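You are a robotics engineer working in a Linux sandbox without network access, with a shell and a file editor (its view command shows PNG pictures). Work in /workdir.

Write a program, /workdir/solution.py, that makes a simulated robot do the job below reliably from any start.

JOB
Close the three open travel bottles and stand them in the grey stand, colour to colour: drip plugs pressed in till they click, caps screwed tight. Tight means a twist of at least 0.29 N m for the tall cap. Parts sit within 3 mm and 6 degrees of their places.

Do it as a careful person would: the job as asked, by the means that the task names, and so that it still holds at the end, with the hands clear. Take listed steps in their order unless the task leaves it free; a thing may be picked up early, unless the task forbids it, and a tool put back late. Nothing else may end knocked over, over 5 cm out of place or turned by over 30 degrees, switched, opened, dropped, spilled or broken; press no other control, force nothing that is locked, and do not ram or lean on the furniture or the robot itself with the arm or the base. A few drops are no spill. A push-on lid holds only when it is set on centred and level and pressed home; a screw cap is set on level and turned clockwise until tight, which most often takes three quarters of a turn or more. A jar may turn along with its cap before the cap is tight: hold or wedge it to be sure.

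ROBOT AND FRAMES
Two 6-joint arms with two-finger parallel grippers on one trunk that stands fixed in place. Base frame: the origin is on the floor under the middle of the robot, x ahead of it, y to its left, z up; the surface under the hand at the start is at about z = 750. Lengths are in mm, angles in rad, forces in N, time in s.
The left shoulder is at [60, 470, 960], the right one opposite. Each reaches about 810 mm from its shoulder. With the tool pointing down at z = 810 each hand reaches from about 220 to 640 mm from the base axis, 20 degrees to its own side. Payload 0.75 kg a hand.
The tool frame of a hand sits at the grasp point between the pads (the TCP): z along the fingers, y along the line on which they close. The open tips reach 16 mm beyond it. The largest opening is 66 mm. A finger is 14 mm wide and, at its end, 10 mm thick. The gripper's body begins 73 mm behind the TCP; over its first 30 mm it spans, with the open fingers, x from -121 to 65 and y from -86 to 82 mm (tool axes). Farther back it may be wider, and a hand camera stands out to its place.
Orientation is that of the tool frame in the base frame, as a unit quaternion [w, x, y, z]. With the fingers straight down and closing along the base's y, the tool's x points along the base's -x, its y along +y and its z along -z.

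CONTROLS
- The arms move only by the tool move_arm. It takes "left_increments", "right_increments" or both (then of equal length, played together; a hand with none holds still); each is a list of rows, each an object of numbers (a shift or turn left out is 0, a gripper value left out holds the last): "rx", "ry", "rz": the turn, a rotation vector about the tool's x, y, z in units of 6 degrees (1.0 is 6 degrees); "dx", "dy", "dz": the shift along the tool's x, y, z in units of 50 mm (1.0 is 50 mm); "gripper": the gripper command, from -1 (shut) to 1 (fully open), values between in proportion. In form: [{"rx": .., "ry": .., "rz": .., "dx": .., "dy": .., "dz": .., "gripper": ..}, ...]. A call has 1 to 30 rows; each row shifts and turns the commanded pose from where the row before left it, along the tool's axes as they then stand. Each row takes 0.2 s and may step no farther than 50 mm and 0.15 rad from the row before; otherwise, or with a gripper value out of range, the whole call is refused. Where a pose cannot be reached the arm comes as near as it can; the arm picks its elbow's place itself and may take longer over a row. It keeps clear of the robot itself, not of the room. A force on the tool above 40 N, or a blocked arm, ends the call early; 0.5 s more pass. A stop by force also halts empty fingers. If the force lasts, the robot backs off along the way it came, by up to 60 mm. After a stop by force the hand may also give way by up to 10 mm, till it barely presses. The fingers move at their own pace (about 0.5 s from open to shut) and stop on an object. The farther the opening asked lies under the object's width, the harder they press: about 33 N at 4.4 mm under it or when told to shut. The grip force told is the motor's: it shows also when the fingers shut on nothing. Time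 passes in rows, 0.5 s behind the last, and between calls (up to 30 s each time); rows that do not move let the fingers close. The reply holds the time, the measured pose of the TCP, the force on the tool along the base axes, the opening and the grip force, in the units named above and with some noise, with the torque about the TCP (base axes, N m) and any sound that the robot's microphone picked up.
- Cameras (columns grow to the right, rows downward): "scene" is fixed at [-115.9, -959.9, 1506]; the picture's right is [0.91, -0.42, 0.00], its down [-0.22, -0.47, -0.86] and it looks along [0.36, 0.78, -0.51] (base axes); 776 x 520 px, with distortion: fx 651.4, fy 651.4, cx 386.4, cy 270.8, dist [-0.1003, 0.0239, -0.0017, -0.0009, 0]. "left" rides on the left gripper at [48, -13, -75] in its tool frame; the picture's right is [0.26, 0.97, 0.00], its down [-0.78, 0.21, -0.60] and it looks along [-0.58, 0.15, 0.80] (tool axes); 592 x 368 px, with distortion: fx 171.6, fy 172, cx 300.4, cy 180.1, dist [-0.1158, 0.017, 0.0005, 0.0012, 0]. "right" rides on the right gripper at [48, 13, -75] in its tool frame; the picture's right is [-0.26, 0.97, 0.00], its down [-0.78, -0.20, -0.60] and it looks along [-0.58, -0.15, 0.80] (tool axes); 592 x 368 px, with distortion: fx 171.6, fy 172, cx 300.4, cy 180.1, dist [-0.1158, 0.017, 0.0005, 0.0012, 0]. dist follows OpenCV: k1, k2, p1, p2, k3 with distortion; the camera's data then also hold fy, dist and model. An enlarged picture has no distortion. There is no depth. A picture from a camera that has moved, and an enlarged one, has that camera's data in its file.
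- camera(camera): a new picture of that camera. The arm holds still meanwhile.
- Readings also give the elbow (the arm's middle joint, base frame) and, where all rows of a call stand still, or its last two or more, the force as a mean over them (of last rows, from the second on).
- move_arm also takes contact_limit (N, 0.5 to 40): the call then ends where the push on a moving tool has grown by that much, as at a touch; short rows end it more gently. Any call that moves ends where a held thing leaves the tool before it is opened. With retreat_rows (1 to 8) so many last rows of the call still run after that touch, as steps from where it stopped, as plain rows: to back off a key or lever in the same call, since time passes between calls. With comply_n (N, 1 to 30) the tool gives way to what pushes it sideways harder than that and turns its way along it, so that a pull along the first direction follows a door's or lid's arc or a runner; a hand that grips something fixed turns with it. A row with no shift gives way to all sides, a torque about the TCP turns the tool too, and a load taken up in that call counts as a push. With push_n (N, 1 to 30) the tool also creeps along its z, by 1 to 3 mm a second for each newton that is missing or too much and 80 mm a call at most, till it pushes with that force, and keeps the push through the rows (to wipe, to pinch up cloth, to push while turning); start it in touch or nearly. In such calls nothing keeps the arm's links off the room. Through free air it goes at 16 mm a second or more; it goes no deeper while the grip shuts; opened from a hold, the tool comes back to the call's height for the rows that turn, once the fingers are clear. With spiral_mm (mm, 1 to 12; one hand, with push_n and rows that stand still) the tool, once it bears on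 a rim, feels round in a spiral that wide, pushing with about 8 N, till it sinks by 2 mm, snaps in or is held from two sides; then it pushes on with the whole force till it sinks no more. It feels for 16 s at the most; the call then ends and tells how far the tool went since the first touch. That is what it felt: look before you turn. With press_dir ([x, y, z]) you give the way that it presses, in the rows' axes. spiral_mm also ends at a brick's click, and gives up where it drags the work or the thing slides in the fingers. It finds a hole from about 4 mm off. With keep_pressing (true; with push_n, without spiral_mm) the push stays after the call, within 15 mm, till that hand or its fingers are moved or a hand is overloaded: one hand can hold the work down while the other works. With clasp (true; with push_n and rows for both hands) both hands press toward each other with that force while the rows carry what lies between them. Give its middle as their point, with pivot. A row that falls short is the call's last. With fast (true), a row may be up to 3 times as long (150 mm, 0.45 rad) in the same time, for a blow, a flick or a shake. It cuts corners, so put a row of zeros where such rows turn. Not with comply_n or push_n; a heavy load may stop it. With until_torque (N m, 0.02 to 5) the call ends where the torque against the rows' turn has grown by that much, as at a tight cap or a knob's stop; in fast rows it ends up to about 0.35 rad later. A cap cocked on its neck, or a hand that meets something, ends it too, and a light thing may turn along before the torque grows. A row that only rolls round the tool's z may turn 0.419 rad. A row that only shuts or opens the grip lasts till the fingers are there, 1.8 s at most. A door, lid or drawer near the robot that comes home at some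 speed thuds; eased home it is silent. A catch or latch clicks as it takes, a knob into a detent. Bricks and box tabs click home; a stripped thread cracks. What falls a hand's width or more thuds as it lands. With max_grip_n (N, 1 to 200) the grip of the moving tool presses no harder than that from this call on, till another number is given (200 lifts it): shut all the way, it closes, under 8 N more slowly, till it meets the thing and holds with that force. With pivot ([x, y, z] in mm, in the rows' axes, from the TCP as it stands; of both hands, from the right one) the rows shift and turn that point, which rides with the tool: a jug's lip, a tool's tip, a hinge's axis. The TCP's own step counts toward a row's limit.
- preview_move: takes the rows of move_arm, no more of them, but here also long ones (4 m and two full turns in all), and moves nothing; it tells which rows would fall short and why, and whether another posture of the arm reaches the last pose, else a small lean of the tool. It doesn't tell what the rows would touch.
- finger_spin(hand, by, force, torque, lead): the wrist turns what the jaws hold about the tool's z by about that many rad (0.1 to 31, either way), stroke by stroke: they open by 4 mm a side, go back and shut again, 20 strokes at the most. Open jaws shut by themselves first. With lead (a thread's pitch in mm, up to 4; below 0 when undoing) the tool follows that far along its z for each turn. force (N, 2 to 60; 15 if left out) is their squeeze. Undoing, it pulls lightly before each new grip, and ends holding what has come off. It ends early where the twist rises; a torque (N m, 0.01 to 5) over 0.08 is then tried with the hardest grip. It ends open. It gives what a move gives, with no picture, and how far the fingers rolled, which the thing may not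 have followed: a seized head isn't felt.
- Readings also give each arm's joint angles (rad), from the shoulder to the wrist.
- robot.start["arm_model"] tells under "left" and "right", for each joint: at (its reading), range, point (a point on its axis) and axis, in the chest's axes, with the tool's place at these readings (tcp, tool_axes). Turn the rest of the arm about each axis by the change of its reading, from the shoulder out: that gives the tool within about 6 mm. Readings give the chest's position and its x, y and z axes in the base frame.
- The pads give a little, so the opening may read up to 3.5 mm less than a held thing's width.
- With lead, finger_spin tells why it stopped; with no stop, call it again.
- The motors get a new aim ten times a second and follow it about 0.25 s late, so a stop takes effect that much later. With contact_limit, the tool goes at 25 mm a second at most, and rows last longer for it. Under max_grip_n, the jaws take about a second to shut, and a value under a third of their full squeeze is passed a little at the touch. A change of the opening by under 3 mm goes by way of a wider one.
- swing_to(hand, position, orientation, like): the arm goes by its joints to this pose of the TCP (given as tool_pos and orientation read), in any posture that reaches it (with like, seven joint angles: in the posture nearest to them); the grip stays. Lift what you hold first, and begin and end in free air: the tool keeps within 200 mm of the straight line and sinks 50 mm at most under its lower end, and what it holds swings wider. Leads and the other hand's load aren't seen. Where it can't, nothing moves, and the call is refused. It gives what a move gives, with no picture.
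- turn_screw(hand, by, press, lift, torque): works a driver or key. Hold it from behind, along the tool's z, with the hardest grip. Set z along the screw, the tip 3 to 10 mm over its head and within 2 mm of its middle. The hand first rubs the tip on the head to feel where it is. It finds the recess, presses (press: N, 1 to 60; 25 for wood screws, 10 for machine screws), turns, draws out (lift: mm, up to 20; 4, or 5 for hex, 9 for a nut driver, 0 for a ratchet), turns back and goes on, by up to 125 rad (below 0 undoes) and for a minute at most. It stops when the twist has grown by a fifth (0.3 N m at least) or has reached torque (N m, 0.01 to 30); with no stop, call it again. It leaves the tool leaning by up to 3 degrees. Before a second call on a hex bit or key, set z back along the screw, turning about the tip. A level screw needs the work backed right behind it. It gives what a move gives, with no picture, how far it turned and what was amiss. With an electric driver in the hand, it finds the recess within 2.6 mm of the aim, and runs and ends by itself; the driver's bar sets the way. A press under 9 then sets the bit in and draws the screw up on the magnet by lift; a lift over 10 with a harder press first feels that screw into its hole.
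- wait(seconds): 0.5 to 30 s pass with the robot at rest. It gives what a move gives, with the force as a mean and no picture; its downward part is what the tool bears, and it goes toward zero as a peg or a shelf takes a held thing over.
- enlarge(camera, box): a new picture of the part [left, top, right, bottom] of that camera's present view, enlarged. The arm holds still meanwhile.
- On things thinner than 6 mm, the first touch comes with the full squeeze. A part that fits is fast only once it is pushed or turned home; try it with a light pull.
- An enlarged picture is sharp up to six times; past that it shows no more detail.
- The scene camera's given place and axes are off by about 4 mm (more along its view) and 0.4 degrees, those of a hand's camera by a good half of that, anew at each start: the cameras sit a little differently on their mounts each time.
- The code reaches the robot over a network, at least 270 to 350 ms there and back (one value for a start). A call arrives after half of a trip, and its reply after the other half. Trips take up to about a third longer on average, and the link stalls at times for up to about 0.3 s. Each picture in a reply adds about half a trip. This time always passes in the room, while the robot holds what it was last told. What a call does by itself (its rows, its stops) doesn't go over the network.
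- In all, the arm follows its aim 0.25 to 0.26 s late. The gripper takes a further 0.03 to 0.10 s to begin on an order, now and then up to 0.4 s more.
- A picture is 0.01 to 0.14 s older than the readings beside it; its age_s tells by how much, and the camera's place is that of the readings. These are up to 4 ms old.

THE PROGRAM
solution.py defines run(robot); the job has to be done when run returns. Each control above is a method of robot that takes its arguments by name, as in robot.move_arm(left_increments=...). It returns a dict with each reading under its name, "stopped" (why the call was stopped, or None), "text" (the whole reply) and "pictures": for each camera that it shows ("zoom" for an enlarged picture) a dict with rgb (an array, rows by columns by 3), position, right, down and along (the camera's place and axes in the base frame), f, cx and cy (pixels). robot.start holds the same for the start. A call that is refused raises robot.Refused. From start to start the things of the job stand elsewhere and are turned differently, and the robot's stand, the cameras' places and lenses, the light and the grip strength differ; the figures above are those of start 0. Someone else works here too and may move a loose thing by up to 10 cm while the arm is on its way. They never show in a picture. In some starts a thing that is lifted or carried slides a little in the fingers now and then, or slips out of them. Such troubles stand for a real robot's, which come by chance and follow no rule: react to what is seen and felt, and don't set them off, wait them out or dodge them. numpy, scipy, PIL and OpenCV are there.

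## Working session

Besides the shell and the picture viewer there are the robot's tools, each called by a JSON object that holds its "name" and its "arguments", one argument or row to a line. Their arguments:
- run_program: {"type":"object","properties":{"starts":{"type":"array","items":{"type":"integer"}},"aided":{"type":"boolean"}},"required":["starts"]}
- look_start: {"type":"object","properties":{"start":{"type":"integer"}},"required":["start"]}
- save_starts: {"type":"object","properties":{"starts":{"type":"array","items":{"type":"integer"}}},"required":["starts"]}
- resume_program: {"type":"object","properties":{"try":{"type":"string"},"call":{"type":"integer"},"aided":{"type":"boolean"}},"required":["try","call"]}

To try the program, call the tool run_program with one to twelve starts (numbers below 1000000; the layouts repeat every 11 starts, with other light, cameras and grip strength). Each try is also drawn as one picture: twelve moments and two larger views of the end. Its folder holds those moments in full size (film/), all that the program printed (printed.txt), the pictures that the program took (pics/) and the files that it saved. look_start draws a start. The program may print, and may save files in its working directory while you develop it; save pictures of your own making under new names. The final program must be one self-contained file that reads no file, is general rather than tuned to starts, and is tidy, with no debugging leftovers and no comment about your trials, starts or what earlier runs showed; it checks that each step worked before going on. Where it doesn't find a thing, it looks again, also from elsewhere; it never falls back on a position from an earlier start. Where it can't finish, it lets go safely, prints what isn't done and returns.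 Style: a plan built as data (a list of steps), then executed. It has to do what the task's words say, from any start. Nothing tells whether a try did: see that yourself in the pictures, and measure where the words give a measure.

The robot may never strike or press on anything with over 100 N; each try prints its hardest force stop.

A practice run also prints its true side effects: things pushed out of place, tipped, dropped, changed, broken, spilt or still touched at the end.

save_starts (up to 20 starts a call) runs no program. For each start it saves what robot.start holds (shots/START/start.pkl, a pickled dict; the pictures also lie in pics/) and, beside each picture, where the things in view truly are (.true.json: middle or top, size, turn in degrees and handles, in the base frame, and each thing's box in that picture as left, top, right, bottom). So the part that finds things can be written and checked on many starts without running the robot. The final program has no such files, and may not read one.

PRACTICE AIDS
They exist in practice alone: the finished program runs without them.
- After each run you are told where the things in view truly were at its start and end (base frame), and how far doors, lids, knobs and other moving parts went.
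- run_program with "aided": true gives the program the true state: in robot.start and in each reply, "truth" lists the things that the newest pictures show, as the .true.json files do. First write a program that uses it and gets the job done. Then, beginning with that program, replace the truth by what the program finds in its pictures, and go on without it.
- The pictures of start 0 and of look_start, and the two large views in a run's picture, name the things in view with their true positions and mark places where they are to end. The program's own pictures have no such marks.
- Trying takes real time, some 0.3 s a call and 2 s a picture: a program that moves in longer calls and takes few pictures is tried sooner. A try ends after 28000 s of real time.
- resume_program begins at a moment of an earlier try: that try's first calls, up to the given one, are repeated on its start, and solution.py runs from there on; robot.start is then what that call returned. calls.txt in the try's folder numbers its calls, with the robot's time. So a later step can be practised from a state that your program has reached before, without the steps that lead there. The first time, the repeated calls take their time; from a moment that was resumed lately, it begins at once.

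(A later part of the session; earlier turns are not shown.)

{"name": "run_program", "arguments": {
  "starts": [71,77,78,79,80,81,82,83,84,85,86,87],
  "aided": true
}}

```text
start 71: the program ran to its end; ended at 1241 s after 796 calls; force stops 0; side effects: none; picture: runs/023_start71/film.png
truly, at the start (base frame, mm): blue-banded bottle middle [327.0, 251.0, 802.0], turned -156.0 degrees; pink-banded bottle middle [615.0, 145.0, 796.0], turned 13.0 degrees; green-banded bottle middle [339.0, 349.0, 796.0], turned -149.0 degrees; drip plug middle [330.0, 129.0, 767.0], turned -94.0 degrees; tall cap middle [594.0, 40.0, 764.0], turned 88.0 degrees; drip plug middle [328.0, -25.0, 767.0], turned 60.0 degrees; tall cap middle [501.0, 97.0, 772.0], turned 66.0 degrees; drip plug middle [458.0, 4.0, 767.0], turned -23.0 degrees; tall cap middle [495.0, -72.0, 772.0], turned 55.0 degrees; bottle stand middle [398.0, 89.0, 769.0], turned -90.0 degrees; bottle board middle [433.0, 79.0, 758.0], turned -90.0 degrees; washed cap middle [361.0, -385.0, 767.0], turned -90.0 degrees
truly, at the end (base frame, mm): blue-banded bottle middle [402.0, 151.0, 808.0], turned -157.0 degrees; pink-banded bottle middle [401.0, 90.0, 808.0], turned 62.0 degrees; green-banded bottle middle [401.0, 31.0, 808.0], turned 156.0 degrees; tall cap middle [402.0, 151.0, 856.0], turned -102.0 degrees; tall cap middle [401.0, 90.0, 856.0], turned -64.0 degrees; tall cap middle [401.0, 31.0, 856.0], turned -20.0 degrees; bottle brush middle [428.0, -445.0, 812.0], turned -90.0 degrees; washed cap middle [361.0, -445.0, 767.0], turned -90.0 degrees; washed cap middle [361.0, -505.0, 767.0], turned -90.0 degrees; washed cap middle [361.0, -385.0, 767.0], turned -90.0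 degrees; short peg middle [468.0, -490.0, 780.0], turned -90.0 degrees; short peg middle [468.0, -400.0, 780.0], turned -90.0 degrees; lens box middle [358.0, 585.0, 759.0], turned -86.0 degrees; peg board middle [453.0, -445.0, 764.0], turned -90.0 degrees; long peg middle [543.0, -445.0, 795.0], turned -90.0 degrees; long peg middle [543.0, -505.0, 795.0], turned -90.0 degrees
All three bottles are closed and stand in their holes.

start 77: the program ran to its end; ended at 1296 s after 802 calls; force stops 0; side effects: none; picture: runs/023_start77/film.png
truly, at the start (base frame, mm): blue-banded bottle middle [559.0, -31.0, 796.0], turned 63.0 degrees; pink-banded bottle middle [459.0, 182.0, 802.0], turned 126.0 degrees; green-banded bottle middle [384.0, 176.0, 802.0], turned 137.0 degrees; drip plug middle [404.0, -187.0, 768.0], turned 160.0 degrees; tall cap middle [284.0, 272.0, 766.0], turned -178.0 degrees; drip plug middle [480.0, -15.0, 767.0], turned 162.0 degrees; tall cap middle [434.0, -137.0, 772.0], turned 139.0 degrees; drip plug middle [449.0, 99.0, 767.0], turned -168.0 degrees; tall cap middle [318.0, -265.0, 764.0], turned -2.0 degrees; bottle stand middle [348.0, -11.0, 769.0], turned -90.0 degrees; bottle board middle [383.0, -21.0, 758.0], turned -90.0 degrees; bottle leaflet middle [712.0, -42.0, 883.0], turned -90.0 degrees
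truly, at the end (base frame, mm): blue-banded bottle middle [350.0, 47.0, 808.0], turned -58.0 degrees; pink-banded bottle middle [350.0, -13.0, 808.0], turned 97.0 degrees; green-banded bottle middle [350.0, -73.0, 808.0], turned 108.0 degrees; tall cap middle [350.0, 47.0, 856.0], turned 31.0 degrees; tall cap middle [350.0, -13.0, 856.0], turned 57.0 degrees; tall cap middle [350.0, -73.0, 856.0], turned -61.0 degrees; bottle brush middle [378.0, -545.0, 812.0], turned -90.0 degrees; washed cap middle [311.0, -485.0, 767.0], turned -90.0 degrees; short peg middle [418.0, -500.0, 780.0], turned -90.0 degrees; washed cap middle [311.0, -545.0, 767.0], turned -90.0 degrees; wipes box middle [413.0, 480.0, 758.0], turned -95.0 degrees; long peg middle [493.0, -485.0, 795.0], turned -90.0 degrees; short peg middle [418.0, -590.0, 780.0], turned -90.0 degrees; long peg middle [493.0, -545.0, 795.0], turned -90.0 degrees; peg board middle [403.0, -545.0, 764.0], turned -90.0 degrees; washed cap middle [311.0, -605.0, 767.0], turned -90.0 degrees
All three bottles are closed and stand in their holes.

start 78: the program ran to its end; ended at 1222 s after 774 calls; force stops 0; side effects: none; picture: runs/023_start78/film.png
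truly, at the start (base frame, mm): blue-banded bottle middle [399.0, 142.0, 796.0], turned 174.0 degrees; pink-banded bottle middle [437.0, -260.0, 802.0], turned -65.0 degrees; green-banded bottle middle [546.0, -169.0, 802.0], turned -29.0 degrees; drip plug middle [447.0, -360.0, 759.0], turned -141.0 degrees; tall cap middle [589.0, -53.0, 766.0], turned -98.0 degrees; drip plug middle [458.0, -42.0, 767.0], turned 66.0 degrees; tall cap middle [313.0, -300.0, 772.0], turned 130.0 degrees; drip plug middle [330.0, -152.0, 767.0], turned -41.0 degrees; tall cap middle [455.0, 64.0, 772.0], turned -22.0 degrees; bottle stand middle [398.0, -111.0, 769.0], turned -90.0 degrees; bottle board middle [433.0, -121.0, 758.0], turned -90.0 degrees; lens box middle [358.0, 385.0, 759.0], turned -86.0 degrees; wipes box middle [463.0, 380.0, 758.0], turned -95.0 degrees
truly, at the end (base frame, mm): blue-banded bottle middle [401.0, -54.0, 808.0], turned 162.0 degrees; pink-banded bottle middle [400.0, -113.0, 808.0], turned 17.0 degrees; green-banded bottle middle [401.0, -173.0, 808.0], turned -15.0 degrees; tall cap middle [401.0, -54.0, 856.0], turned -153.0 degrees; tall cap middle [400.0, -113.0, 856.0], turned 49.0 degrees; tall cap middle [401.0, -173.0, 856.0], turned -102.0 degrees; bottle brush middle [428.0, -645.0, 812.0], turned -90.0 degrees; lens box middle [358.0, 385.0, 759.0], turned -86.0 degrees; washed cap middle [361.0, -585.0, 767.0], turned -90.0 degrees; wipes box middle [463.0, 380.0, 758.0], turned -95.0 degrees; short peg middle [468.0, -600.0, 780.0], turned -90.0 degrees; washed cap middle [361.0, -645.0, 767.0], turned -90.0 degrees; long peg middle [543.0, -585.0, 795.0], turned -90.0 degrees; peg board middle [453.0, -645.0, 764.0], turned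 -90.0 degrees; washed cap middle [361.0, -705.0, 767.0], turned -90.0 degrees; short peg middle [468.0, -690.0, 780.0], turned -90.0 degrees
All three bottles are closed and stand in their holes.

start 79: the program ran to its end; ended at 1260 s after 741 calls; force stops 0; side effects: none; picture: runs/023_start79/film.png
truly, at the start (base frame, mm): blue-banded bottle middle [423.0, 88.0, 802.0], turned 103.0 degrees; pink-banded bottle middle [513.0, 137.0, 802.0], turned -147.0 degrees; green-banded bottle middle [585.0, -69.0, 796.0], turned 155.0 degrees; drip plug middle [638.0, -265.0, 761.0], turned -88.0 degrees; tall cap middle [459.0, -116.0, 772.0], turned -99.0 degrees; drip plug middle [498.0, -182.0, 767.0], turned 104.0 degrees; tall cap middle [586.0, 31.0, 766.0], turned 61.0 degrees; drip plug middle [411.0, -359.0, 761.0], turned -115.0 degrees; tall cap middle [295.0, -86.0, 770.0], turned -10.0 degrees; bottle stand middle [398.0, -61.0, 769.0], turned -90.0 degrees; bottle board middle [433.0, -71.0, 758.0], turned -90.0 degrees; lens box middle [358.0, 435.0, 759.0], turned -86.0 degrees; wipes box middle [463.0, 430.0, 758.0], turned -95.0 degrees
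truly, at the end (base frame, mm): blue-banded bottle middle [400.0, -4.0, 808.0], turned 86.0 degrees; pink-banded bottle middle [400.0, -64.0, 808.0], turned -147.0 degrees; green-banded bottle middle [400.0, -124.0, 808.0], turned 138.0 degrees; tall cap middle [400.0, -4.0, 856.0], turned 77.0 degrees; tall cap middle [400.0, -64.0, 856.0], turned -48.0 degrees; tall cap middle [400.0, -124.0, 856.0], turned -35.0 degrees; bottle brush middle [428.0, -595.0, 812.0], turned -90.0 degrees; washed cap middle [361.0, -535.0, 767.0], turned -90.0 degrees; lens box middle [358.0, 435.0, 759.0], turned -86.0 degrees; washed cap middle [361.0, -595.0, 767.0], turned -90.0 degrees; short peg middle [468.0, -550.0, 780.0], turned -90.0 degrees; wipes box middle [463.0, 430.0, 758.0], turned -95.0 degrees; long peg middle [543.0, -535.0, 795.0], turned -90.0 degrees; washed cap middle [361.0, -655.0, 767.0], turned -90.0 degrees; peg board middle [453.0, -595.0, 764.0], turned -90.0 degrees; short peg middle [468.0, -640.0, 780.0], turned -90.0 degrees
All three bottles are closed and stand in their holes.

start 80: the program ran to its end; ended at 1318 s after 798 calls; force stops 0; side effects: none; picture: runs/023_start80/film.png
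truly, at the start (base frame, mm): blue-banded bottle middle [598.0, 108.0, 796.0], turned 38.0 degrees; pink-banded bottle middle [451.0, 97.0, 802.0], turned -117.0 degrees; green-banded bottle middle [520.0, 33.0, 802.0], turned 36.0 degrees; drip plug middle [467.0, -188.0, 767.0], turned -25.0 degrees; tall cap middle [297.0, -17.0, 770.0], turned -76.0 degrees; drip plug middle [278.0, -130.0, 759.0], turned -119.0 degrees; tall cap middle [583.0, -206.0, 766.0], turned 97.0 degrees; drip plug middle [332.0, -307.0, 759.0], turned -172.0 degrees; tall cap middle [513.0, -30.0, 772.0], turned -148.0 degrees; bottle stand middle [398.0, -61.0, 769.0], turned -90.0 degrees; bottle board middle [433.0, -71.0, 758.0], turned -90.0 degrees; washed cap middle [361.0, -535.0, 767.0], turned -90.0 degrees; short peg middle [468.0, -550.0, 780.0], turned -90.0 degrees; long peg middle [543.0, -535.0, 795.0], turned -90.0 degrees
truly, at the end (base frame, mm): blue-banded bottle middle [400.0, -5.0, 808.0], turned 11.0 degrees; pink-banded bottle middle [400.0, -65.0, 808.0], turned -164.0 degrees; green-banded bottle middle [400.0, -125.0, 808.0], turned -14.0 degrees; tall cap middle [400.0, -5.0, 856.0], turned -89.0 degrees; tall cap middle [400.0, -65.0, 856.0], turned 36.0 degrees; tall cap middle [400.0, -125.0, 856.0], turned 123.0 degrees; bottle brush middle [428.0, -595.0, 812.0], turned -90.0 degrees; washed cap middle [361.0, -535.0, 767.0], turned -90.0 degrees; lens box middle [358.0, 435.0, 759.0], turned -86.0 degrees; washed cap middle [361.0, -595.0, 767.0], turned -90.0 degrees; short peg middle [468.0, -550.0, 780.0], turned -90.0 degrees; wipes box middle [463.0, 430.0, 758.0], turned -95.0 degrees; long peg middle [543.0, -535.0, 795.0], turned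 -90.0 degrees; washed cap middle [361.0, -655.0, 767.0], turned -90.0 degrees; peg board middle [453.0, -595.0, 764.0], turned -90.0 degrees; short peg middle [468.0, -640.0, 780.0], turned -90.0 degrees
All three bottles are closed and stand in their holes.

start 81: the program ran to its end; ended at 1314 s after 818 calls; force stops 0; side effects: none; picture: runs/023_start81/film.png
truly, at the start (base frame, mm): blue-banded bottle middle [439.0, 163.0, 796.0], turned -116.0 degrees; pink-banded bottle middle [644.0, -90.0, 796.0], turned 123.0 degrees; green-banded bottle middle [596.0, 128.0, 796.0], turned -35.0 degrees; drip plug middle [526.0, -396.0, 761.0], turned -110.0 degrees; tall cap middle [362.0, 115.0, 766.0], turned -76.0 degrees; drip plug middle [625.0, 8.0, 761.0], turned 39.0 degrees; tall cap middle [325.0, -109.0, 764.0], turned -80.0 degrees; drip plug middle [559.0, -194.0, 767.0], turned 75.0 degrees; tall cap middle [326.0, 14.0, 764.0], turned 82.0 degrees; bottle stand middle [448.0, -111.0, 769.0], turned -90.0 degrees; bottle board middle [483.0, -121.0, 758.0], turned -90.0 degrees; lens box middle [408.0, 385.0, 759.0], turned -86.0 degrees; wipes box middle [513.0, 380.0, 758.0], turned -95.0 degrees
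truly, at the end (base frame, mm): blue-banded bottle middle [450.0, -55.0, 808.0], turned -103.0 degrees; pink-banded bottle middle [451.0, -115.0, 808.0], turned 62.0 degrees; green-banded bottle middle [450.0, -174.0, 808.0], turned -101.0 degrees; tall cap middle [450.0, -55.0, 856.0], turned -152.0 degrees; tall cap middle [451.0, -115.0, 856.0], turned -35.0 degrees; tall cap middle [450.0, -174.0, 856.0], turned 69.0 degrees; washed cap middle [411.0, -585.0, 767.0], turned -90.0 degrees; lens box middle [408.0, 385.0, 759.0], turned -86.0 degrees; bottle brush middle [478.0, -645.0, 812.0], turned -90.0 degrees; washed cap middle [411.0, -645.0, 767.0], turned -90.0 degrees; short peg middle [518.0, -600.0, 780.0], turned -90.0 degrees; wipes box middle [513.0, 380.0, 758.0], turned -95.0 degrees; washed cap middle [411.0, -705.0, 767.0], turned -90.0 degrees; long peg middle [593.0, -585.0, 795.0], turned -90.0 degrees; peg board middle [503.0, -645.0, 764.0], turned -90.0 degrees; long peg middle [593.0, -645.0, 795.0], turned -90.0 degrees
Setback while trying to set the green cap on its bottle: the right arm has no clear way
Setback while trying to stand the pink bottle in its hole: the pink bottle has slid in the fingers
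All three bottles are closed and stand in their holes.

start 82: the program ran to its end; ended at 1168 s after 708 calls; force stops 0; side effects: none; picture: runs/023_start82/film.png
truly, at the start (base frame, mm): blue-banded bottle middle [327.0, 251.0, 802.0], turned -156.0 degrees; pink-banded bottle middle [615.0, 145.0, 796.0], turned 13.0 degrees; green-banded bottle middle [339.0, 349.0, 796.0], turned -149.0 degrees; drip plug middle [330.0, 129.0, 767.0], turned -94.0 degrees; tall cap middle [594.0, 40.0, 764.0], turned 88.0 degrees; drip plug middle [328.0, -25.0, 767.0], turned 60.0 degrees; tall cap middle [501.0, 97.0, 772.0], turned 65.0 degrees; drip plug middle [458.0, 4.0, 767.0], turned -23.0 degrees; tall cap middle [495.0, -72.0, 772.0], turned 55.0 degrees; bottle stand middle [398.0, 89.0, 769.0], turned -90.0 degrees; bottle board middle [433.0, 79.0, 758.0], turned -90.0 degrees; wipes box middle [463.0, 580.0, 758.0], turned -95.0 degrees; lens box middle [358.0, 585.0, 759.0], turned -86.0 degrees; washed cap middle [361.0, -385.0, 767.0], turned -90.0 degrees; bottle leaflet middle [775.0, 190.0, 883.0], turned -94.0 degrees; short peg middle [468.0, -400.0, 780.0], turned -90.0 degrees
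truly, at the end (base frame, mm): blue-banded bottle middle [401.0, 153.0, 808.0], turned -163.0 degrees; pink-banded bottle middle [401.0, 93.0, 808.0], turned 75.0 degrees; green-banded bottle middle [400.0, 33.0, 808.0], turned 166.0 degrees; tall cap middle [401.0, 153.0, 856.0], turned -100.0 degrees; tall cap middle [401.0, 93.0, 856.0], turned -39.0 degrees; tall cap middle [400.0, 33.0, 856.0], turned -14.0 degrees; bottle brush middle [428.0, -445.0, 812.0], turned -90.0 degrees; washed cap middle [361.0, -445.0, 767.0], turned -90.0 degrees; washed cap middle [361.0, -505.0, 767.0], turned -90.0 degrees; washed cap middle [361.0, -385.0, 767.0], turned -90.0 degrees; short peg middle [468.0, -490.0, 780.0], turned -90.0 degrees; short peg middle [468.0, -400.0, 780.0], turned -90.0 degrees; lens box middle [358.0, 585.0, 759.0], turned -86.0 degrees; peg board middle [453.0, -445.0, 764.0], turned -90.0 degrees; long peg middle [543.0, -445.0, 795.0], turned -90.0 degrees; long peg middle [543.0, -505.0, 795.0], turned -90.0 degrees
All three bottles are closed and stand in their holes.

start 83: the program ran to its end; ended at 1255 s after 755 calls; force stops 0; side effects: none; picture: runs/023_start83/film.png
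truly, at the start (base frame, mm): blue-banded bottle middle [626.0, 81.0, 796.0], turned 8.0 degrees; pink-banded bottle middle [524.0, 276.0, 802.0], turned -111.0 degrees; green-banded bottle middle [460.0, 298.0, 802.0], turned 115.0 degrees; drip plug middle [284.0, 259.0, 761.0], turned 180.0 degrees; tall cap middle [486.0, -132.0, 766.0], turned 108.0 degrees; drip plug middle [568.0, -9.0, 764.0], turned -61.0 degrees; tall cap middle [290.0, 81.0, 766.0], turned -6.0 degrees; drip plug middle [550.0, 123.0, 767.0], turned 137.0 degrees; tall cap middle [539.0, -149.0, 766.0], turned -18.0 degrees; bottle stand middle [398.0, 139.0, 769.0], turned -90.0 degrees; bottle board middle [433.0, 129.0, 758.0], turned -90.0 degrees; washed cap middle [361.0, -335.0, 767.0], turned -90.0 degrees; bottle brush middle [428.0, -395.0, 812.0], turned -90.0 degrees; short peg middle [468.0, -350.0, 780.0], turned -90.0 degrees; washed cap middle [361.0, -395.0, 767.0], turned -90.0 degrees; long peg middle [543.0, -335.0, 795.0], turned -90.0 degrees
truly, at the end (base frame, mm): blue-banded bottle middle [402.0, 202.0, 808.0], turned 15.0 degrees; pink-banded bottle middle [402.0, 143.0, 808.0], turned -169.0 degrees; green-banded bottle middle [402.0, 83.0, 808.0], turned 72.0 degrees; tall cap middle [402.0, 202.0, 856.0], turned 114.0 degrees; tall cap middle [402.0, 143.0, 856.0], turned -78.0 degrees; tall cap middle [402.0, 83.0, 856.0], turned -52.0 degrees; bottle brush middle [428.0, -395.0, 812.0], turned -90.0 degrees; washed cap middle [361.0, -455.0, 767.0], turned -90.0 degrees; washed cap middle [361.0, -395.0, 767.0], turned -90.0 degrees; short peg middle [468.0, -440.0, 780.0], turned -90.0 degrees; washed cap middle [361.0, -335.0, 767.0], turned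 -90.0 degrees; short peg middle [468.0, -350.0, 780.0], turned -90.0 degrees; peg board middle [453.0, -395.0, 764.0], turned -90.0 degrees; long peg middle [543.0, -455.0, 795.0], turned -90.0 degrees; long peg middle [543.0, -395.0, 795.0], turned -90.0 degrees; lens box middle [358.0, 635.0, 759.0], turned -86.0 degrees
All three bottles are closed and stand in their holes.

start 84: the program ran to its end; ended at 1283 s after 763 calls; force stops 0; side effects: none; picture: runs/023_start84/film.png
truly, at the start (base frame, mm): blue-banded bottle middle [463.0, -363.0, 796.0], turned 142.0 degrees; pink-banded bottle middle [646.0, 8.0, 796.0], turned -3.0 degrees; green-banded bottle middle [365.0, 83.0, 802.0], turned 87.0 degrees; drip plug middle [332.0, 14.0, 759.0], turned -156.0 degrees; tall cap middle [589.0, -220.0, 772.0], turned 177.0 degrees; drip plug middle [619.0, 93.0, 764.0], turned 50.0 degrees; tall cap middle [425.0, -302.0, 766.0], turned 98.0 degrees; drip plug middle [507.0, -18.0, 767.0], turned -176.0 degrees; tall cap middle [633.0, -85.0, 766.0], turned 8.0 degrees; bottle stand middle [448.0, -61.0, 769.0], turned -90.0 degrees; bottle board middle [483.0, -71.0, 758.0], turned -90.0 degrees; washed cap middle [411.0, -535.0, 767.0], turned -90.0 degrees; bottle brush middle [478.0, -595.0, 812.0], turned -90.0 degrees; short peg middle [518.0, -550.0, 780.0], turned -90.0 degrees; long peg middle [593.0, -535.0, 795.0], turned -90.0 degrees; washed cap middle [411.0, -595.0, 767.0], turned -90.0 degrees
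truly, at the end (base frame, mm): blue-banded bottle middle [449.0, -4.0, 808.0], turned -163.0 degrees; pink-banded bottle middle [450.0, -65.0, 808.0], turned -104.0 degrees; green-banded bottle middle [450.0, -124.0, 808.0], turned 42.0 degrees; tall cap middle [449.0, -4.0, 856.0], turned 90.0 degrees; tall cap middle [450.0, -65.0, 856.0], turned 52.0 degrees; tall cap middle [450.0, -124.0, 856.0], turned -60.0 degrees; bottle brush middle [478.0, -595.0, 812.0], turned -90.0 degrees; washed cap middle [411.0, -535.0, 767.0], turned -90.0 degrees; lens box middle [408.0, 435.0, 759.0], turned -86.0 degrees; washed cap middle [411.0, -595.0, 767.0], turned -90.0 degrees; short peg middle [518.0, -550.0, 780.0], turned -90.0 degrees; wipes box middle [513.0, 430.0, 758.0], turned -95.0 degrees; washed cap middle [411.0, -655.0, 767.0], turned -90.0 degrees; peg board middle [503.0, -595.0, 764.0], turned -90.0 degrees; long peg middle [593.0, -535.0, 795.0], turned -90.0 degrees; short peg middle [518.0, -640.0, 780.0], turned -90.0 degrees
All three bottles are closed and stand in their holes.

start 85: the program ran to its end; ended at 1268 s after 775 calls; force stops 0; side effects: none; picture: runs/023_start85/film.png
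truly, at the start (base frame, mm): blue-banded bottle middle [496.0, 173.0, 802.0], turned -158.0 degrees; pink-banded bottle middle [587.0, -118.0, 796.0], turned 1.0 degrees; green-banded bottle middle [331.0, 263.0, 796.0], turned 8.0 degrees; drip plug middle [312.0, -137.0, 767.0], turned 0.0 degrees; tall cap middle [324.0, -4.0, 772.0], turned -61.0 degrees; drip plug middle [517.0, -296.0, 761.0], turned 75.0 degrees; tall cap middle [536.0, 61.0, 772.0], turned 56.0 degrees; drip plug middle [519.0, -75.0, 767.0], turned 125.0 degrees; tall cap middle [314.0, -184.0, 772.0], turned -105.0 degrees; bottle stand middle [398.0, -11.0, 769.0], turned -90.0 degrees; bottle board middle [433.0, -21.0, 758.0], turned -90.0 degrees; lens box middle [358.0, 485.0, 759.0], turned -86.0 degrees; bottle leaflet middle [754.0, -125.0, 883.0], turned -81.0 degrees; wipes box middle [463.0, 480.0, 758.0], turned -95.0 degrees
truly, at the end (base frame, mm): blue-banded bottle middle [400.0, 47.0, 808.0], turned 173.0 degrees; pink-banded bottle middle [400.0, -13.0, 808.0], turned -74.0 degrees; green-banded bottle middle [399.0, -72.0, 808.0], turned -100.0 degrees; tall cap middle [400.0, 47.0, 856.0], turned 179.0 degrees; tall cap middle [400.0, -13.0, 856.0], turned -78.0 degrees; tall cap middle [399.0, -72.0, 856.0], turned 170.0 degrees; bottle brush middle [428.0, -545.0, 812.0], turned -90.0 degrees; washed cap middle [361.0, -485.0, 767.0], turned -90.0 degrees; washed cap middle [361.0, -545.0, 767.0], turned -90.0 degrees; lens box middle [358.0, 485.0, 759.0], turned -86.0 degrees; short peg middle [468.0, -500.0, 780.0], turned -90.0 degrees; washed cap middle [361.0, -605.0, 767.0], turned -90.0 degrees; short peg middle [468.0, -590.0, 780.0], turned -90.0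 degrees; peg board middle [453.0, -545.0, 764.0], turned -90.0 degrees; long peg middle [543.0, -485.0, 795.0], turned -90.0 degrees; long peg middle [543.0, -545.0, 795.0], turned -90.0 degrees
Setback while trying to press the pink drip plug in till it clicks: the pink plug is not where it was
All three bottles are closed and stand in their holes.

start 86: the program ran to its end; ended at 1180 s after 737 calls; force stops 0; side effects: none; picture: runs/023_start86/film.png
truly, at the start (base frame, mm): blue-banded bottle middle [577.0, 123.0, 796.0], turned -132.0 degrees; pink-banded bottle middle [362.0, 310.0, 796.0], turned -84.0 degrees; green-banded bottle middle [544.0, 270.0, 796.0], turned 147.0 degrees; drip plug middle [518.0, 66.0, 767.0], turned -14.0 degrees; tall cap middle [468.0, 82.0, 772.0], turned 12.0 degrees; drip plug middle [344.0, -207.0, 759.0], turned 9.0 degrees; tall cap middle [618.0, -183.0, 766.0], turned 50.0 degrees; drip plug middle [604.0, -2.0, 761.0], turned -81.0 degrees; tall cap middle [479.0, -269.0, 766.0], turned 164.0 degrees; bottle stand middle [398.0, 39.0, 769.0], turned -90.0 degrees; bottle board middle [433.0, 29.0, 758.0], turned -90.0 degrees; washed cap middle [361.0, -435.0, 767.0], turned -90.0 degrees; short peg middle [468.0, -450.0, 780.0], turned -90.0 degrees; bottle brush middle [428.0, -495.0, 812.0], turned -90.0 degrees; long peg middle [543.0, -435.0, 795.0], turned -90.0 degrees; washed cap middle [361.0, -495.0, 767.0], turned -90.0 degrees
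truly, at the end (base frame, mm): blue-banded bottle middle [401.0, 102.0, 808.0], turned -164.0 degrees; pink-banded bottle middle [402.0, 43.0, 808.0], turned -132.0 degrees; green-banded bottle middle [401.0, -17.0, 808.0], turned 92.0 degrees; tall cap middle [401.0, 102.0, 856.0], turned -143.0 degrees; tall cap middle [402.0, 43.0, 856.0], turned -16.0 degrees; tall cap middle [401.0, -17.0, 856.0], turned 95.0 degrees; bottle brush middle [428.0, -495.0, 812.0], turned -90.0 degrees; washed cap middle [361.0, -495.0, 767.0], turned -90.0 degrees; washed cap middle [361.0, -435.0, 767.0], turned -90.0 degrees; washed cap middle [361.0, -555.0, 767.0], turned -90.0 degrees; lens box middle [358.0, 535.0, 759.0], turned -86.0 degrees; short peg middle [468.0, -450.0, 780.0], turned -90.0 degrees; short peg middle [468.0, -540.0, 780.0], turned -90.0 degrees; peg board middle [453.0, -495.0, 764.0], turned -90.0 degrees; wipes box middle [463.0, 530.0, 758.0], turned -95.0 degrees; long peg middle [543.0, -495.0, 795.0], turned -90.0 degrees
All three bottles are closed and stand in their holes.

start 87: the program ran to its end; ended at 1355 s after 822 calls; force stops 0; side effects: none; picture: runs/023_start87/film.png
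truly, at the start (base frame, mm): blue-banded bottle middle [593.0, -108.0, 796.0], turned -132.0 degrees; pink-banded bottle middle [535.0, 229.0, 802.0], turned 144.0 degrees; green-banded bottle middle [540.0, 77.0, 802.0], turned 129.0 degrees; drip plug middle [414.0, -110.0, 759.0], turned -34.0 degrees; tall cap middle [463.0, 21.0, 772.0], turned 98.0 degrees; drip plug middle [518.0, 175.0, 767.0], turned 97.0 degrees; tall cap middle [465.0, 94.0, 772.0], turned 67.0 degrees; drip plug middle [498.0, -103.0, 759.0], turned -17.0 degrees; tall cap middle [316.0, 29.0, 772.0], turned -57.0 degrees; bottle stand middle [398.0, 139.0, 769.0], turned -90.0 degrees; bottle board middle [433.0, 129.0, 758.0], turned -90.0 degrees; washed cap middle [361.0, -335.0, 767.0], turned -90.0 degrees; bottle brush middle [428.0, -395.0, 812.0], turned -90.0 degrees; short peg middle [468.0, -350.0, 780.0], turned -90.0 degrees; washed cap middle [361.0, -395.0, 767.0], turned -90.0 degrees; long peg middle [543.0, -335.0, 795.0], turned -90.0 degrees
truly, at the end (base frame, mm): blue-banded bottle middle [402.0, 202.0, 808.0], turned -92.0 degrees; pink-banded bottle middle [402.0, 142.0, 808.0], turned 91.0 degrees; green-banded bottle middle [402.0, 83.0, 808.0], turned -148.0 degrees; tall cap middle [402.0, 202.0, 856.0], turned 18.0 degrees; tall cap middle [402.0, 142.0, 856.0], turned -45.0 degrees; tall cap middle [402.0, 83.0, 856.0], turned -101.0 degrees; bottle brush middle [428.0, -395.0, 812.0], turned -90.0 degrees; washed cap middle [361.0, -455.0, 767.0], turned -90.0 degrees; washed cap middle [361.0, -395.0, 767.0], turned -90.0 degrees; short peg middle [468.0, -440.0, 780.0], turned -90.0 degrees; washed cap middle [361.0, -335.0, 767.0], turned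 -90.0 degrees; short peg middle [468.0, -350.0, 780.0], turned -90.0 degrees; peg board middle [453.0, -395.0, 764.0], turned -90.0 degrees; long peg middle [543.0, -455.0, 795.0], turned -90.0 degrees; lens box middle [358.0, 635.0, 759.0], turned -86.0 degrees; long peg middle [543.0, -395.0, 795.0], turned -90.0 degrees
All three bottles are closed and stand in their holes.
```

```bash
cd /workdir; grep -v " go \|  rec " runs/023_start81/debug.txt | grep -B12 -A6 "PRINT Setback" | cut -c1-220 | head -60; echo; grep -h -B6 "screw ->" runs/023_start8[45]/debug.txt | cut -c1-200 | sed 's/ e \[.*push/ push/' | head -48
```

```text
[165 288]   fit r 0.96 d [0.1 0.1 0. ] the green plug at [ 551.4 -192.   767. ] tilt 0.3 az -159 | err [2.2 2.1 0. ] tilt 0 yaw 75
[168 293]     shut r 11.3 33.2
[171 298]   load 0.96/1 dfoot [-0.4 -0.1 -0.3] dtilt 0.6 w 11.3 the green plug at [ 452.6 -102.4  892.3] tilt 0.4 az -72 | err [ 1.8  2.2 -0.7] tilt 1 yaw 90
[172 298]   fit r 0.97 d [ 2.2  1.4 -0. ] the green bottle at [ 440.  -110.2  808. ] tilt 0.4 az 31 | err [ 2.2  1.4 -0. ] tilt 0 yaw -95
[172 298]   seat [ 440.  -110.2  846. ] stand [ 437.9 -111.6] 90.3
[187 320]    line_up -> rise 11.6 F [0.3 0.7 0.5] off [-0.3  0.4]
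[191 326]    sink -> rise 0.8 F [-1.2 -1.1  9.4] off [2.1 1.6]
[192 327]    >> snap 
[192 327]    press -> rise -0.1 F [ 1.3  1.3 12.6] off 
[196 331]   fit r 0.95 d [-3.3 -1.2  1.7] the green plug at [ 438.9 -110.1  859.1] tilt 0.7 az -132 | err [1.1 0.5 1.1] tilt 0 yaw 89
[196 331] STEP set the green cap on its bottle
[199 331] PLAN toward_seat the green cap right g45f h0.0 lean 45 hd -8 c 0.4+0.3 to [ 440.  -110.2  843. ] g45 sweep 0 []
[199 331] PRINT Setback while trying to set the green cap on its bottle: the right arm has no clear way
[203 345]      swing r ok 248 d 0.01 [ 346. -472. 1031.] 
[206 345] PLAN toward_seat the green cap right g60f h0.0 lean 30 hd -8 c 0.3+0.3 to [ 440.  -110.2  843. ] g60 sweep 0 []
[209 355]   fit r 0.95 d [ 1.4  1.7 -0.3] the green cap at [317.4  13.8 764.6] tilt 89.3 az 172 | err [2.2 1.  0.6] tilt 90 yaw 82
[212 359]   fit r 0.87 d [-0.2 -0.   0.2] the green cap at [317.2  13.8 764.7] tilt 89.5 az 172 | err [2.  1.  0.7] tilt 90 yaw 82
[215 363]     shut r 27.4 33.0
[220 377]   load 0.97/1 dfoot [ 0.5 -0.2 -0.1] dtilt 0.8 w 27.4 the green cap at [ 454.5 -137.4  900.8] tilt 2.0 az 149 | err [ 2.5  2.1 -0.2] tilt 2 yaw 155
--
[352 585]     shut r 34.3 32.5
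[354 587]   load 1.00/1 dfoot [0.  0.1 0.1] dtilt 0.3 w 34.3 the green bottle at [ 438.9 -112.8  853.6] tilt 0.7 az 46 | err [2.  1.8 0.6] tilt 0 yaw -102
[356 590]   load 0.97/1 dfoot [-0. -0.  0.] dtilt 0.0 w 34.3 the green bottle at [ 437.4 -172.5  855.8] tilt 0.7 az 21 | err [2.2 2.1 0.8] tilt 0 yaw -102
[357 590]   seat [ 440.3 -170.8  762. ] stand [ 439.8 -110.9] 90.5
[372 612]    line_up -> rise 23.5 F [0.3 0.9 0.4] off [0.4 1.4]
[378 620]    sink -> rise 0.5 F [ 0.1 -0.5 10.1] off [-0.  -0.4]
[382 626]   fit r 0.80 d [ 0.6  0.5 -0.2] the green bottle at [ 440.1 -170.9  808.3] tilt 0.1 az 17 | err [-0.2  0.9  0.3] tilt 0 yaw -102
[382 626] STEP stand the pink bottle in its hole
[385 626] PLAN toward_seat the pink bottle right g45 h0.0 lean 45 hd 15 c 0.2+0.4 to [ 439.8 -110.9  762. ] g45 sweep 0 []
[387 636]   fit r 0.81 d [ 1.1 -0.4  0.5] the pink bottle at [635.4 -87.9 796.5] tilt 0.2 az -1 | err [-0.2  0.2  0.5] tilt 0 yaw 123
[389 639]   fit r 0.93 d [ 0.5  0.2 -0.6] the pink bottle at [635.9 -87.7 795.9] tilt 0.3 az 13 | err [ 0.4  0.4 -0.1] tilt 0 yaw 123
[392 643]     shut r 33.5 32.5
[396 650] PRINT Setback while trying to stand the pink bottle in its hole: the pink bottle has slid in the fingers
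[405 662] PLAN toward_seat the pink bottle right g45 h0.35 lean 45 hd 15 c 0.5+0.8 to [ 439.8 -110.9  762. ] g45 sweep 0 []
[407 674]   fit r 0.82 d [1.6 5.1 0.8] the pink bottle at [637.9 -82.  796.4] tilt 0.3 az -11 | err [-0.6  0.1  0.4] tilt 0 yaw 123
[410 678]   fit r 0.89 d [ 1.   0.5 -0.7] the pink bottle at [638.9 -81.5 795.8] tilt 0.4 az -4 | err [ 0.4  0.6 -0.2] tilt 0 yaw 123
[413 683]     shut r 33.5 32.7
[415 685]   load 0.88/1 dfoot [-0.  -0.2  0.2] dtilt 0.1 w 33.5 the pink bottle at [639.5 -80.4 844.8] tilt 0.7 az 91 | err [-0.   0.7 -0.2] tilt 0 yaw 123
[417 690]      swing r ok 233 d 0.01 [ 436.5 -109.   863.6] the pink bottle

[280 466]       go r n2 z 872.9 push 3 M 0.09 other 0.04 Fo [-0.2, -0.7, 1.9]
[281 468]       go r n2 z 872.8 push 3 M 0.11 other -0.01 Fo [-0.6, -0.8, 1.2]
[284 473]       go r n8 z 873.3 e [ 0.  -0.   0.2] [0.2 0.  0.1] F [-6.1 -4.6 -0.6]
[285 475]     shut r 27.4 33.0
[286 476]       go r n2 z 873.1 push 3 M 0.47 other -0.31 Fo [-0.4, 1.3, 2.1]
[287 478]       go r n2 z 873.1 push 3 M 0.63 other -0.48 Fo [0.4, 0.1, 1.5]
[287 478]    screw -> 442
--
[482 794]     shut r 27.5 32.9
[483 795]       go r n2 z 872.4 push 3 M 0.32 other -0.20 Fo [-0.5, 1.3, 2.8]
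[484 797]       go r n2 z 872.3 push 3 M 0.39 other -0.26 Fo [-1.5, 0.7, 2.6]
[485 798]       go r n2 z 872.3 push 3 M 0.47 other -0.37 Fo [0.3, 1.3, 2.7]
[486 799]       go r n2 z 872.5 push 3 M 0.36 other -0.27 Fo [0.4, 0.6, 0.5]
[487 801]       go r n2 z 872.4 push 3 M 0.59 other -0.45 Fo [0.3, -1.0, 1.8]
[487 801]    screw -> 465
--
[744 1248]       go r n2 z 873.1 e [ 0.5 -0.6  0.3] [-0.2 -0.2  0.2] F [-5.9 -4.5 -0.4]
[745 1249]     shut r 27.6 32.9
[746 1251]       go r n2 z 872.8 push 3 M 0.18 other -0.11 Fo [-1.2, -0.9, 1.2]
[747 1252]       go r n2 z 872.6 push 3 M 0.30 other -0.07 Fo [-1.3, -0.2, 2.2]
[748 1253]       go r n2 z 873.0 push 3 M 0.37 other -0.21 Fo [-0.9, -0.1, 1.8]
[749 1255]       go r n2 z 872.5 push 3 M 0.64 other -0.43 Fo [0.2, 0.4, 1.6]
[749 1255]    screw -> 457
--
[304 506]     shut l 27.7 33.0
[305 507]       go l n2 z 872.2 push 3 M 0.08 other -0.02 Fo [0.3, 1.6, 1.0]
[306 508]       go l n2 z 872.0 push 3 M 0.05 other -0.03 Fo [0.3, 1.6, 1.7]
[307 510]       go l n2 z 871.8 push 3 M 0.04 other 0.07 Fo [1.3, 0.5, 1.1]
[308 511]       go l n2 z 871.7 push 3 M 0.33 other -0.17 Fo [0.8, 0.5, -0.5]
[309 513]       go l n2 z 871.7 push 3 M 0.51 other -0.38 Fo [0.1, 0.5, 0.8]
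[309 513]    screw -> 442
--
[564 929]       go r n8 z 874.6 e [-0.7  0.2  1. ] [-0.1 -0.2 -0.1] F [-5.8 -6.6 -0.3]
[565 931]     shut r 27.4 33.2
[566 932]       go r n2 z 874.2 push 3 M 0.15 other -0.02 Fo [0.3, -0.8, 0.9]
[567 934]       go r n2 z 874.0 push 3 M 0.25 other -0.12 Fo [0.2, -0.7, 0.8]
[568 935]       go r n2 z 873.9 push 3 M 0.40 other -0.24 Fo [1.7, -0.5, 1.2]
[569 936]       go r n2 z 873.9 push 3 M 0.71 other -0.58 Fo [0.9, 1.1, 0.5]
[569 936]    screw -> 465
--
[758 1233]       go r n2 z 873.3 push 3 M 0.04 other 0.00 Fo [-1.1, -0.2, -1.4]
[759 1234]       go r n2 z 872.9 push 3 M 0.05 other 0.00 Fo [-1.2, -0.2, -2.4]
[760 1236]       go r n2 z 872.7 push 3 M 0.08 other -0.05 Fo [-0.5, 0.9, -3.1]
[761 1237]       go r n2 z 872.4 push 3 M 0.23 other -0.13 Fo [0.9, -0.2, -4.1]
[762 1238]       go r n2 z 872.4 push 3 M 0.25 other -0.09 Fo [0.1, 2.1, -3.2]
[763 1240]       go r n2 z 872.1 push 3 M 0.59 other -0.48 Fo [-0.1, 0.3, -3.1]
[763 1240]    screw -> 450
```

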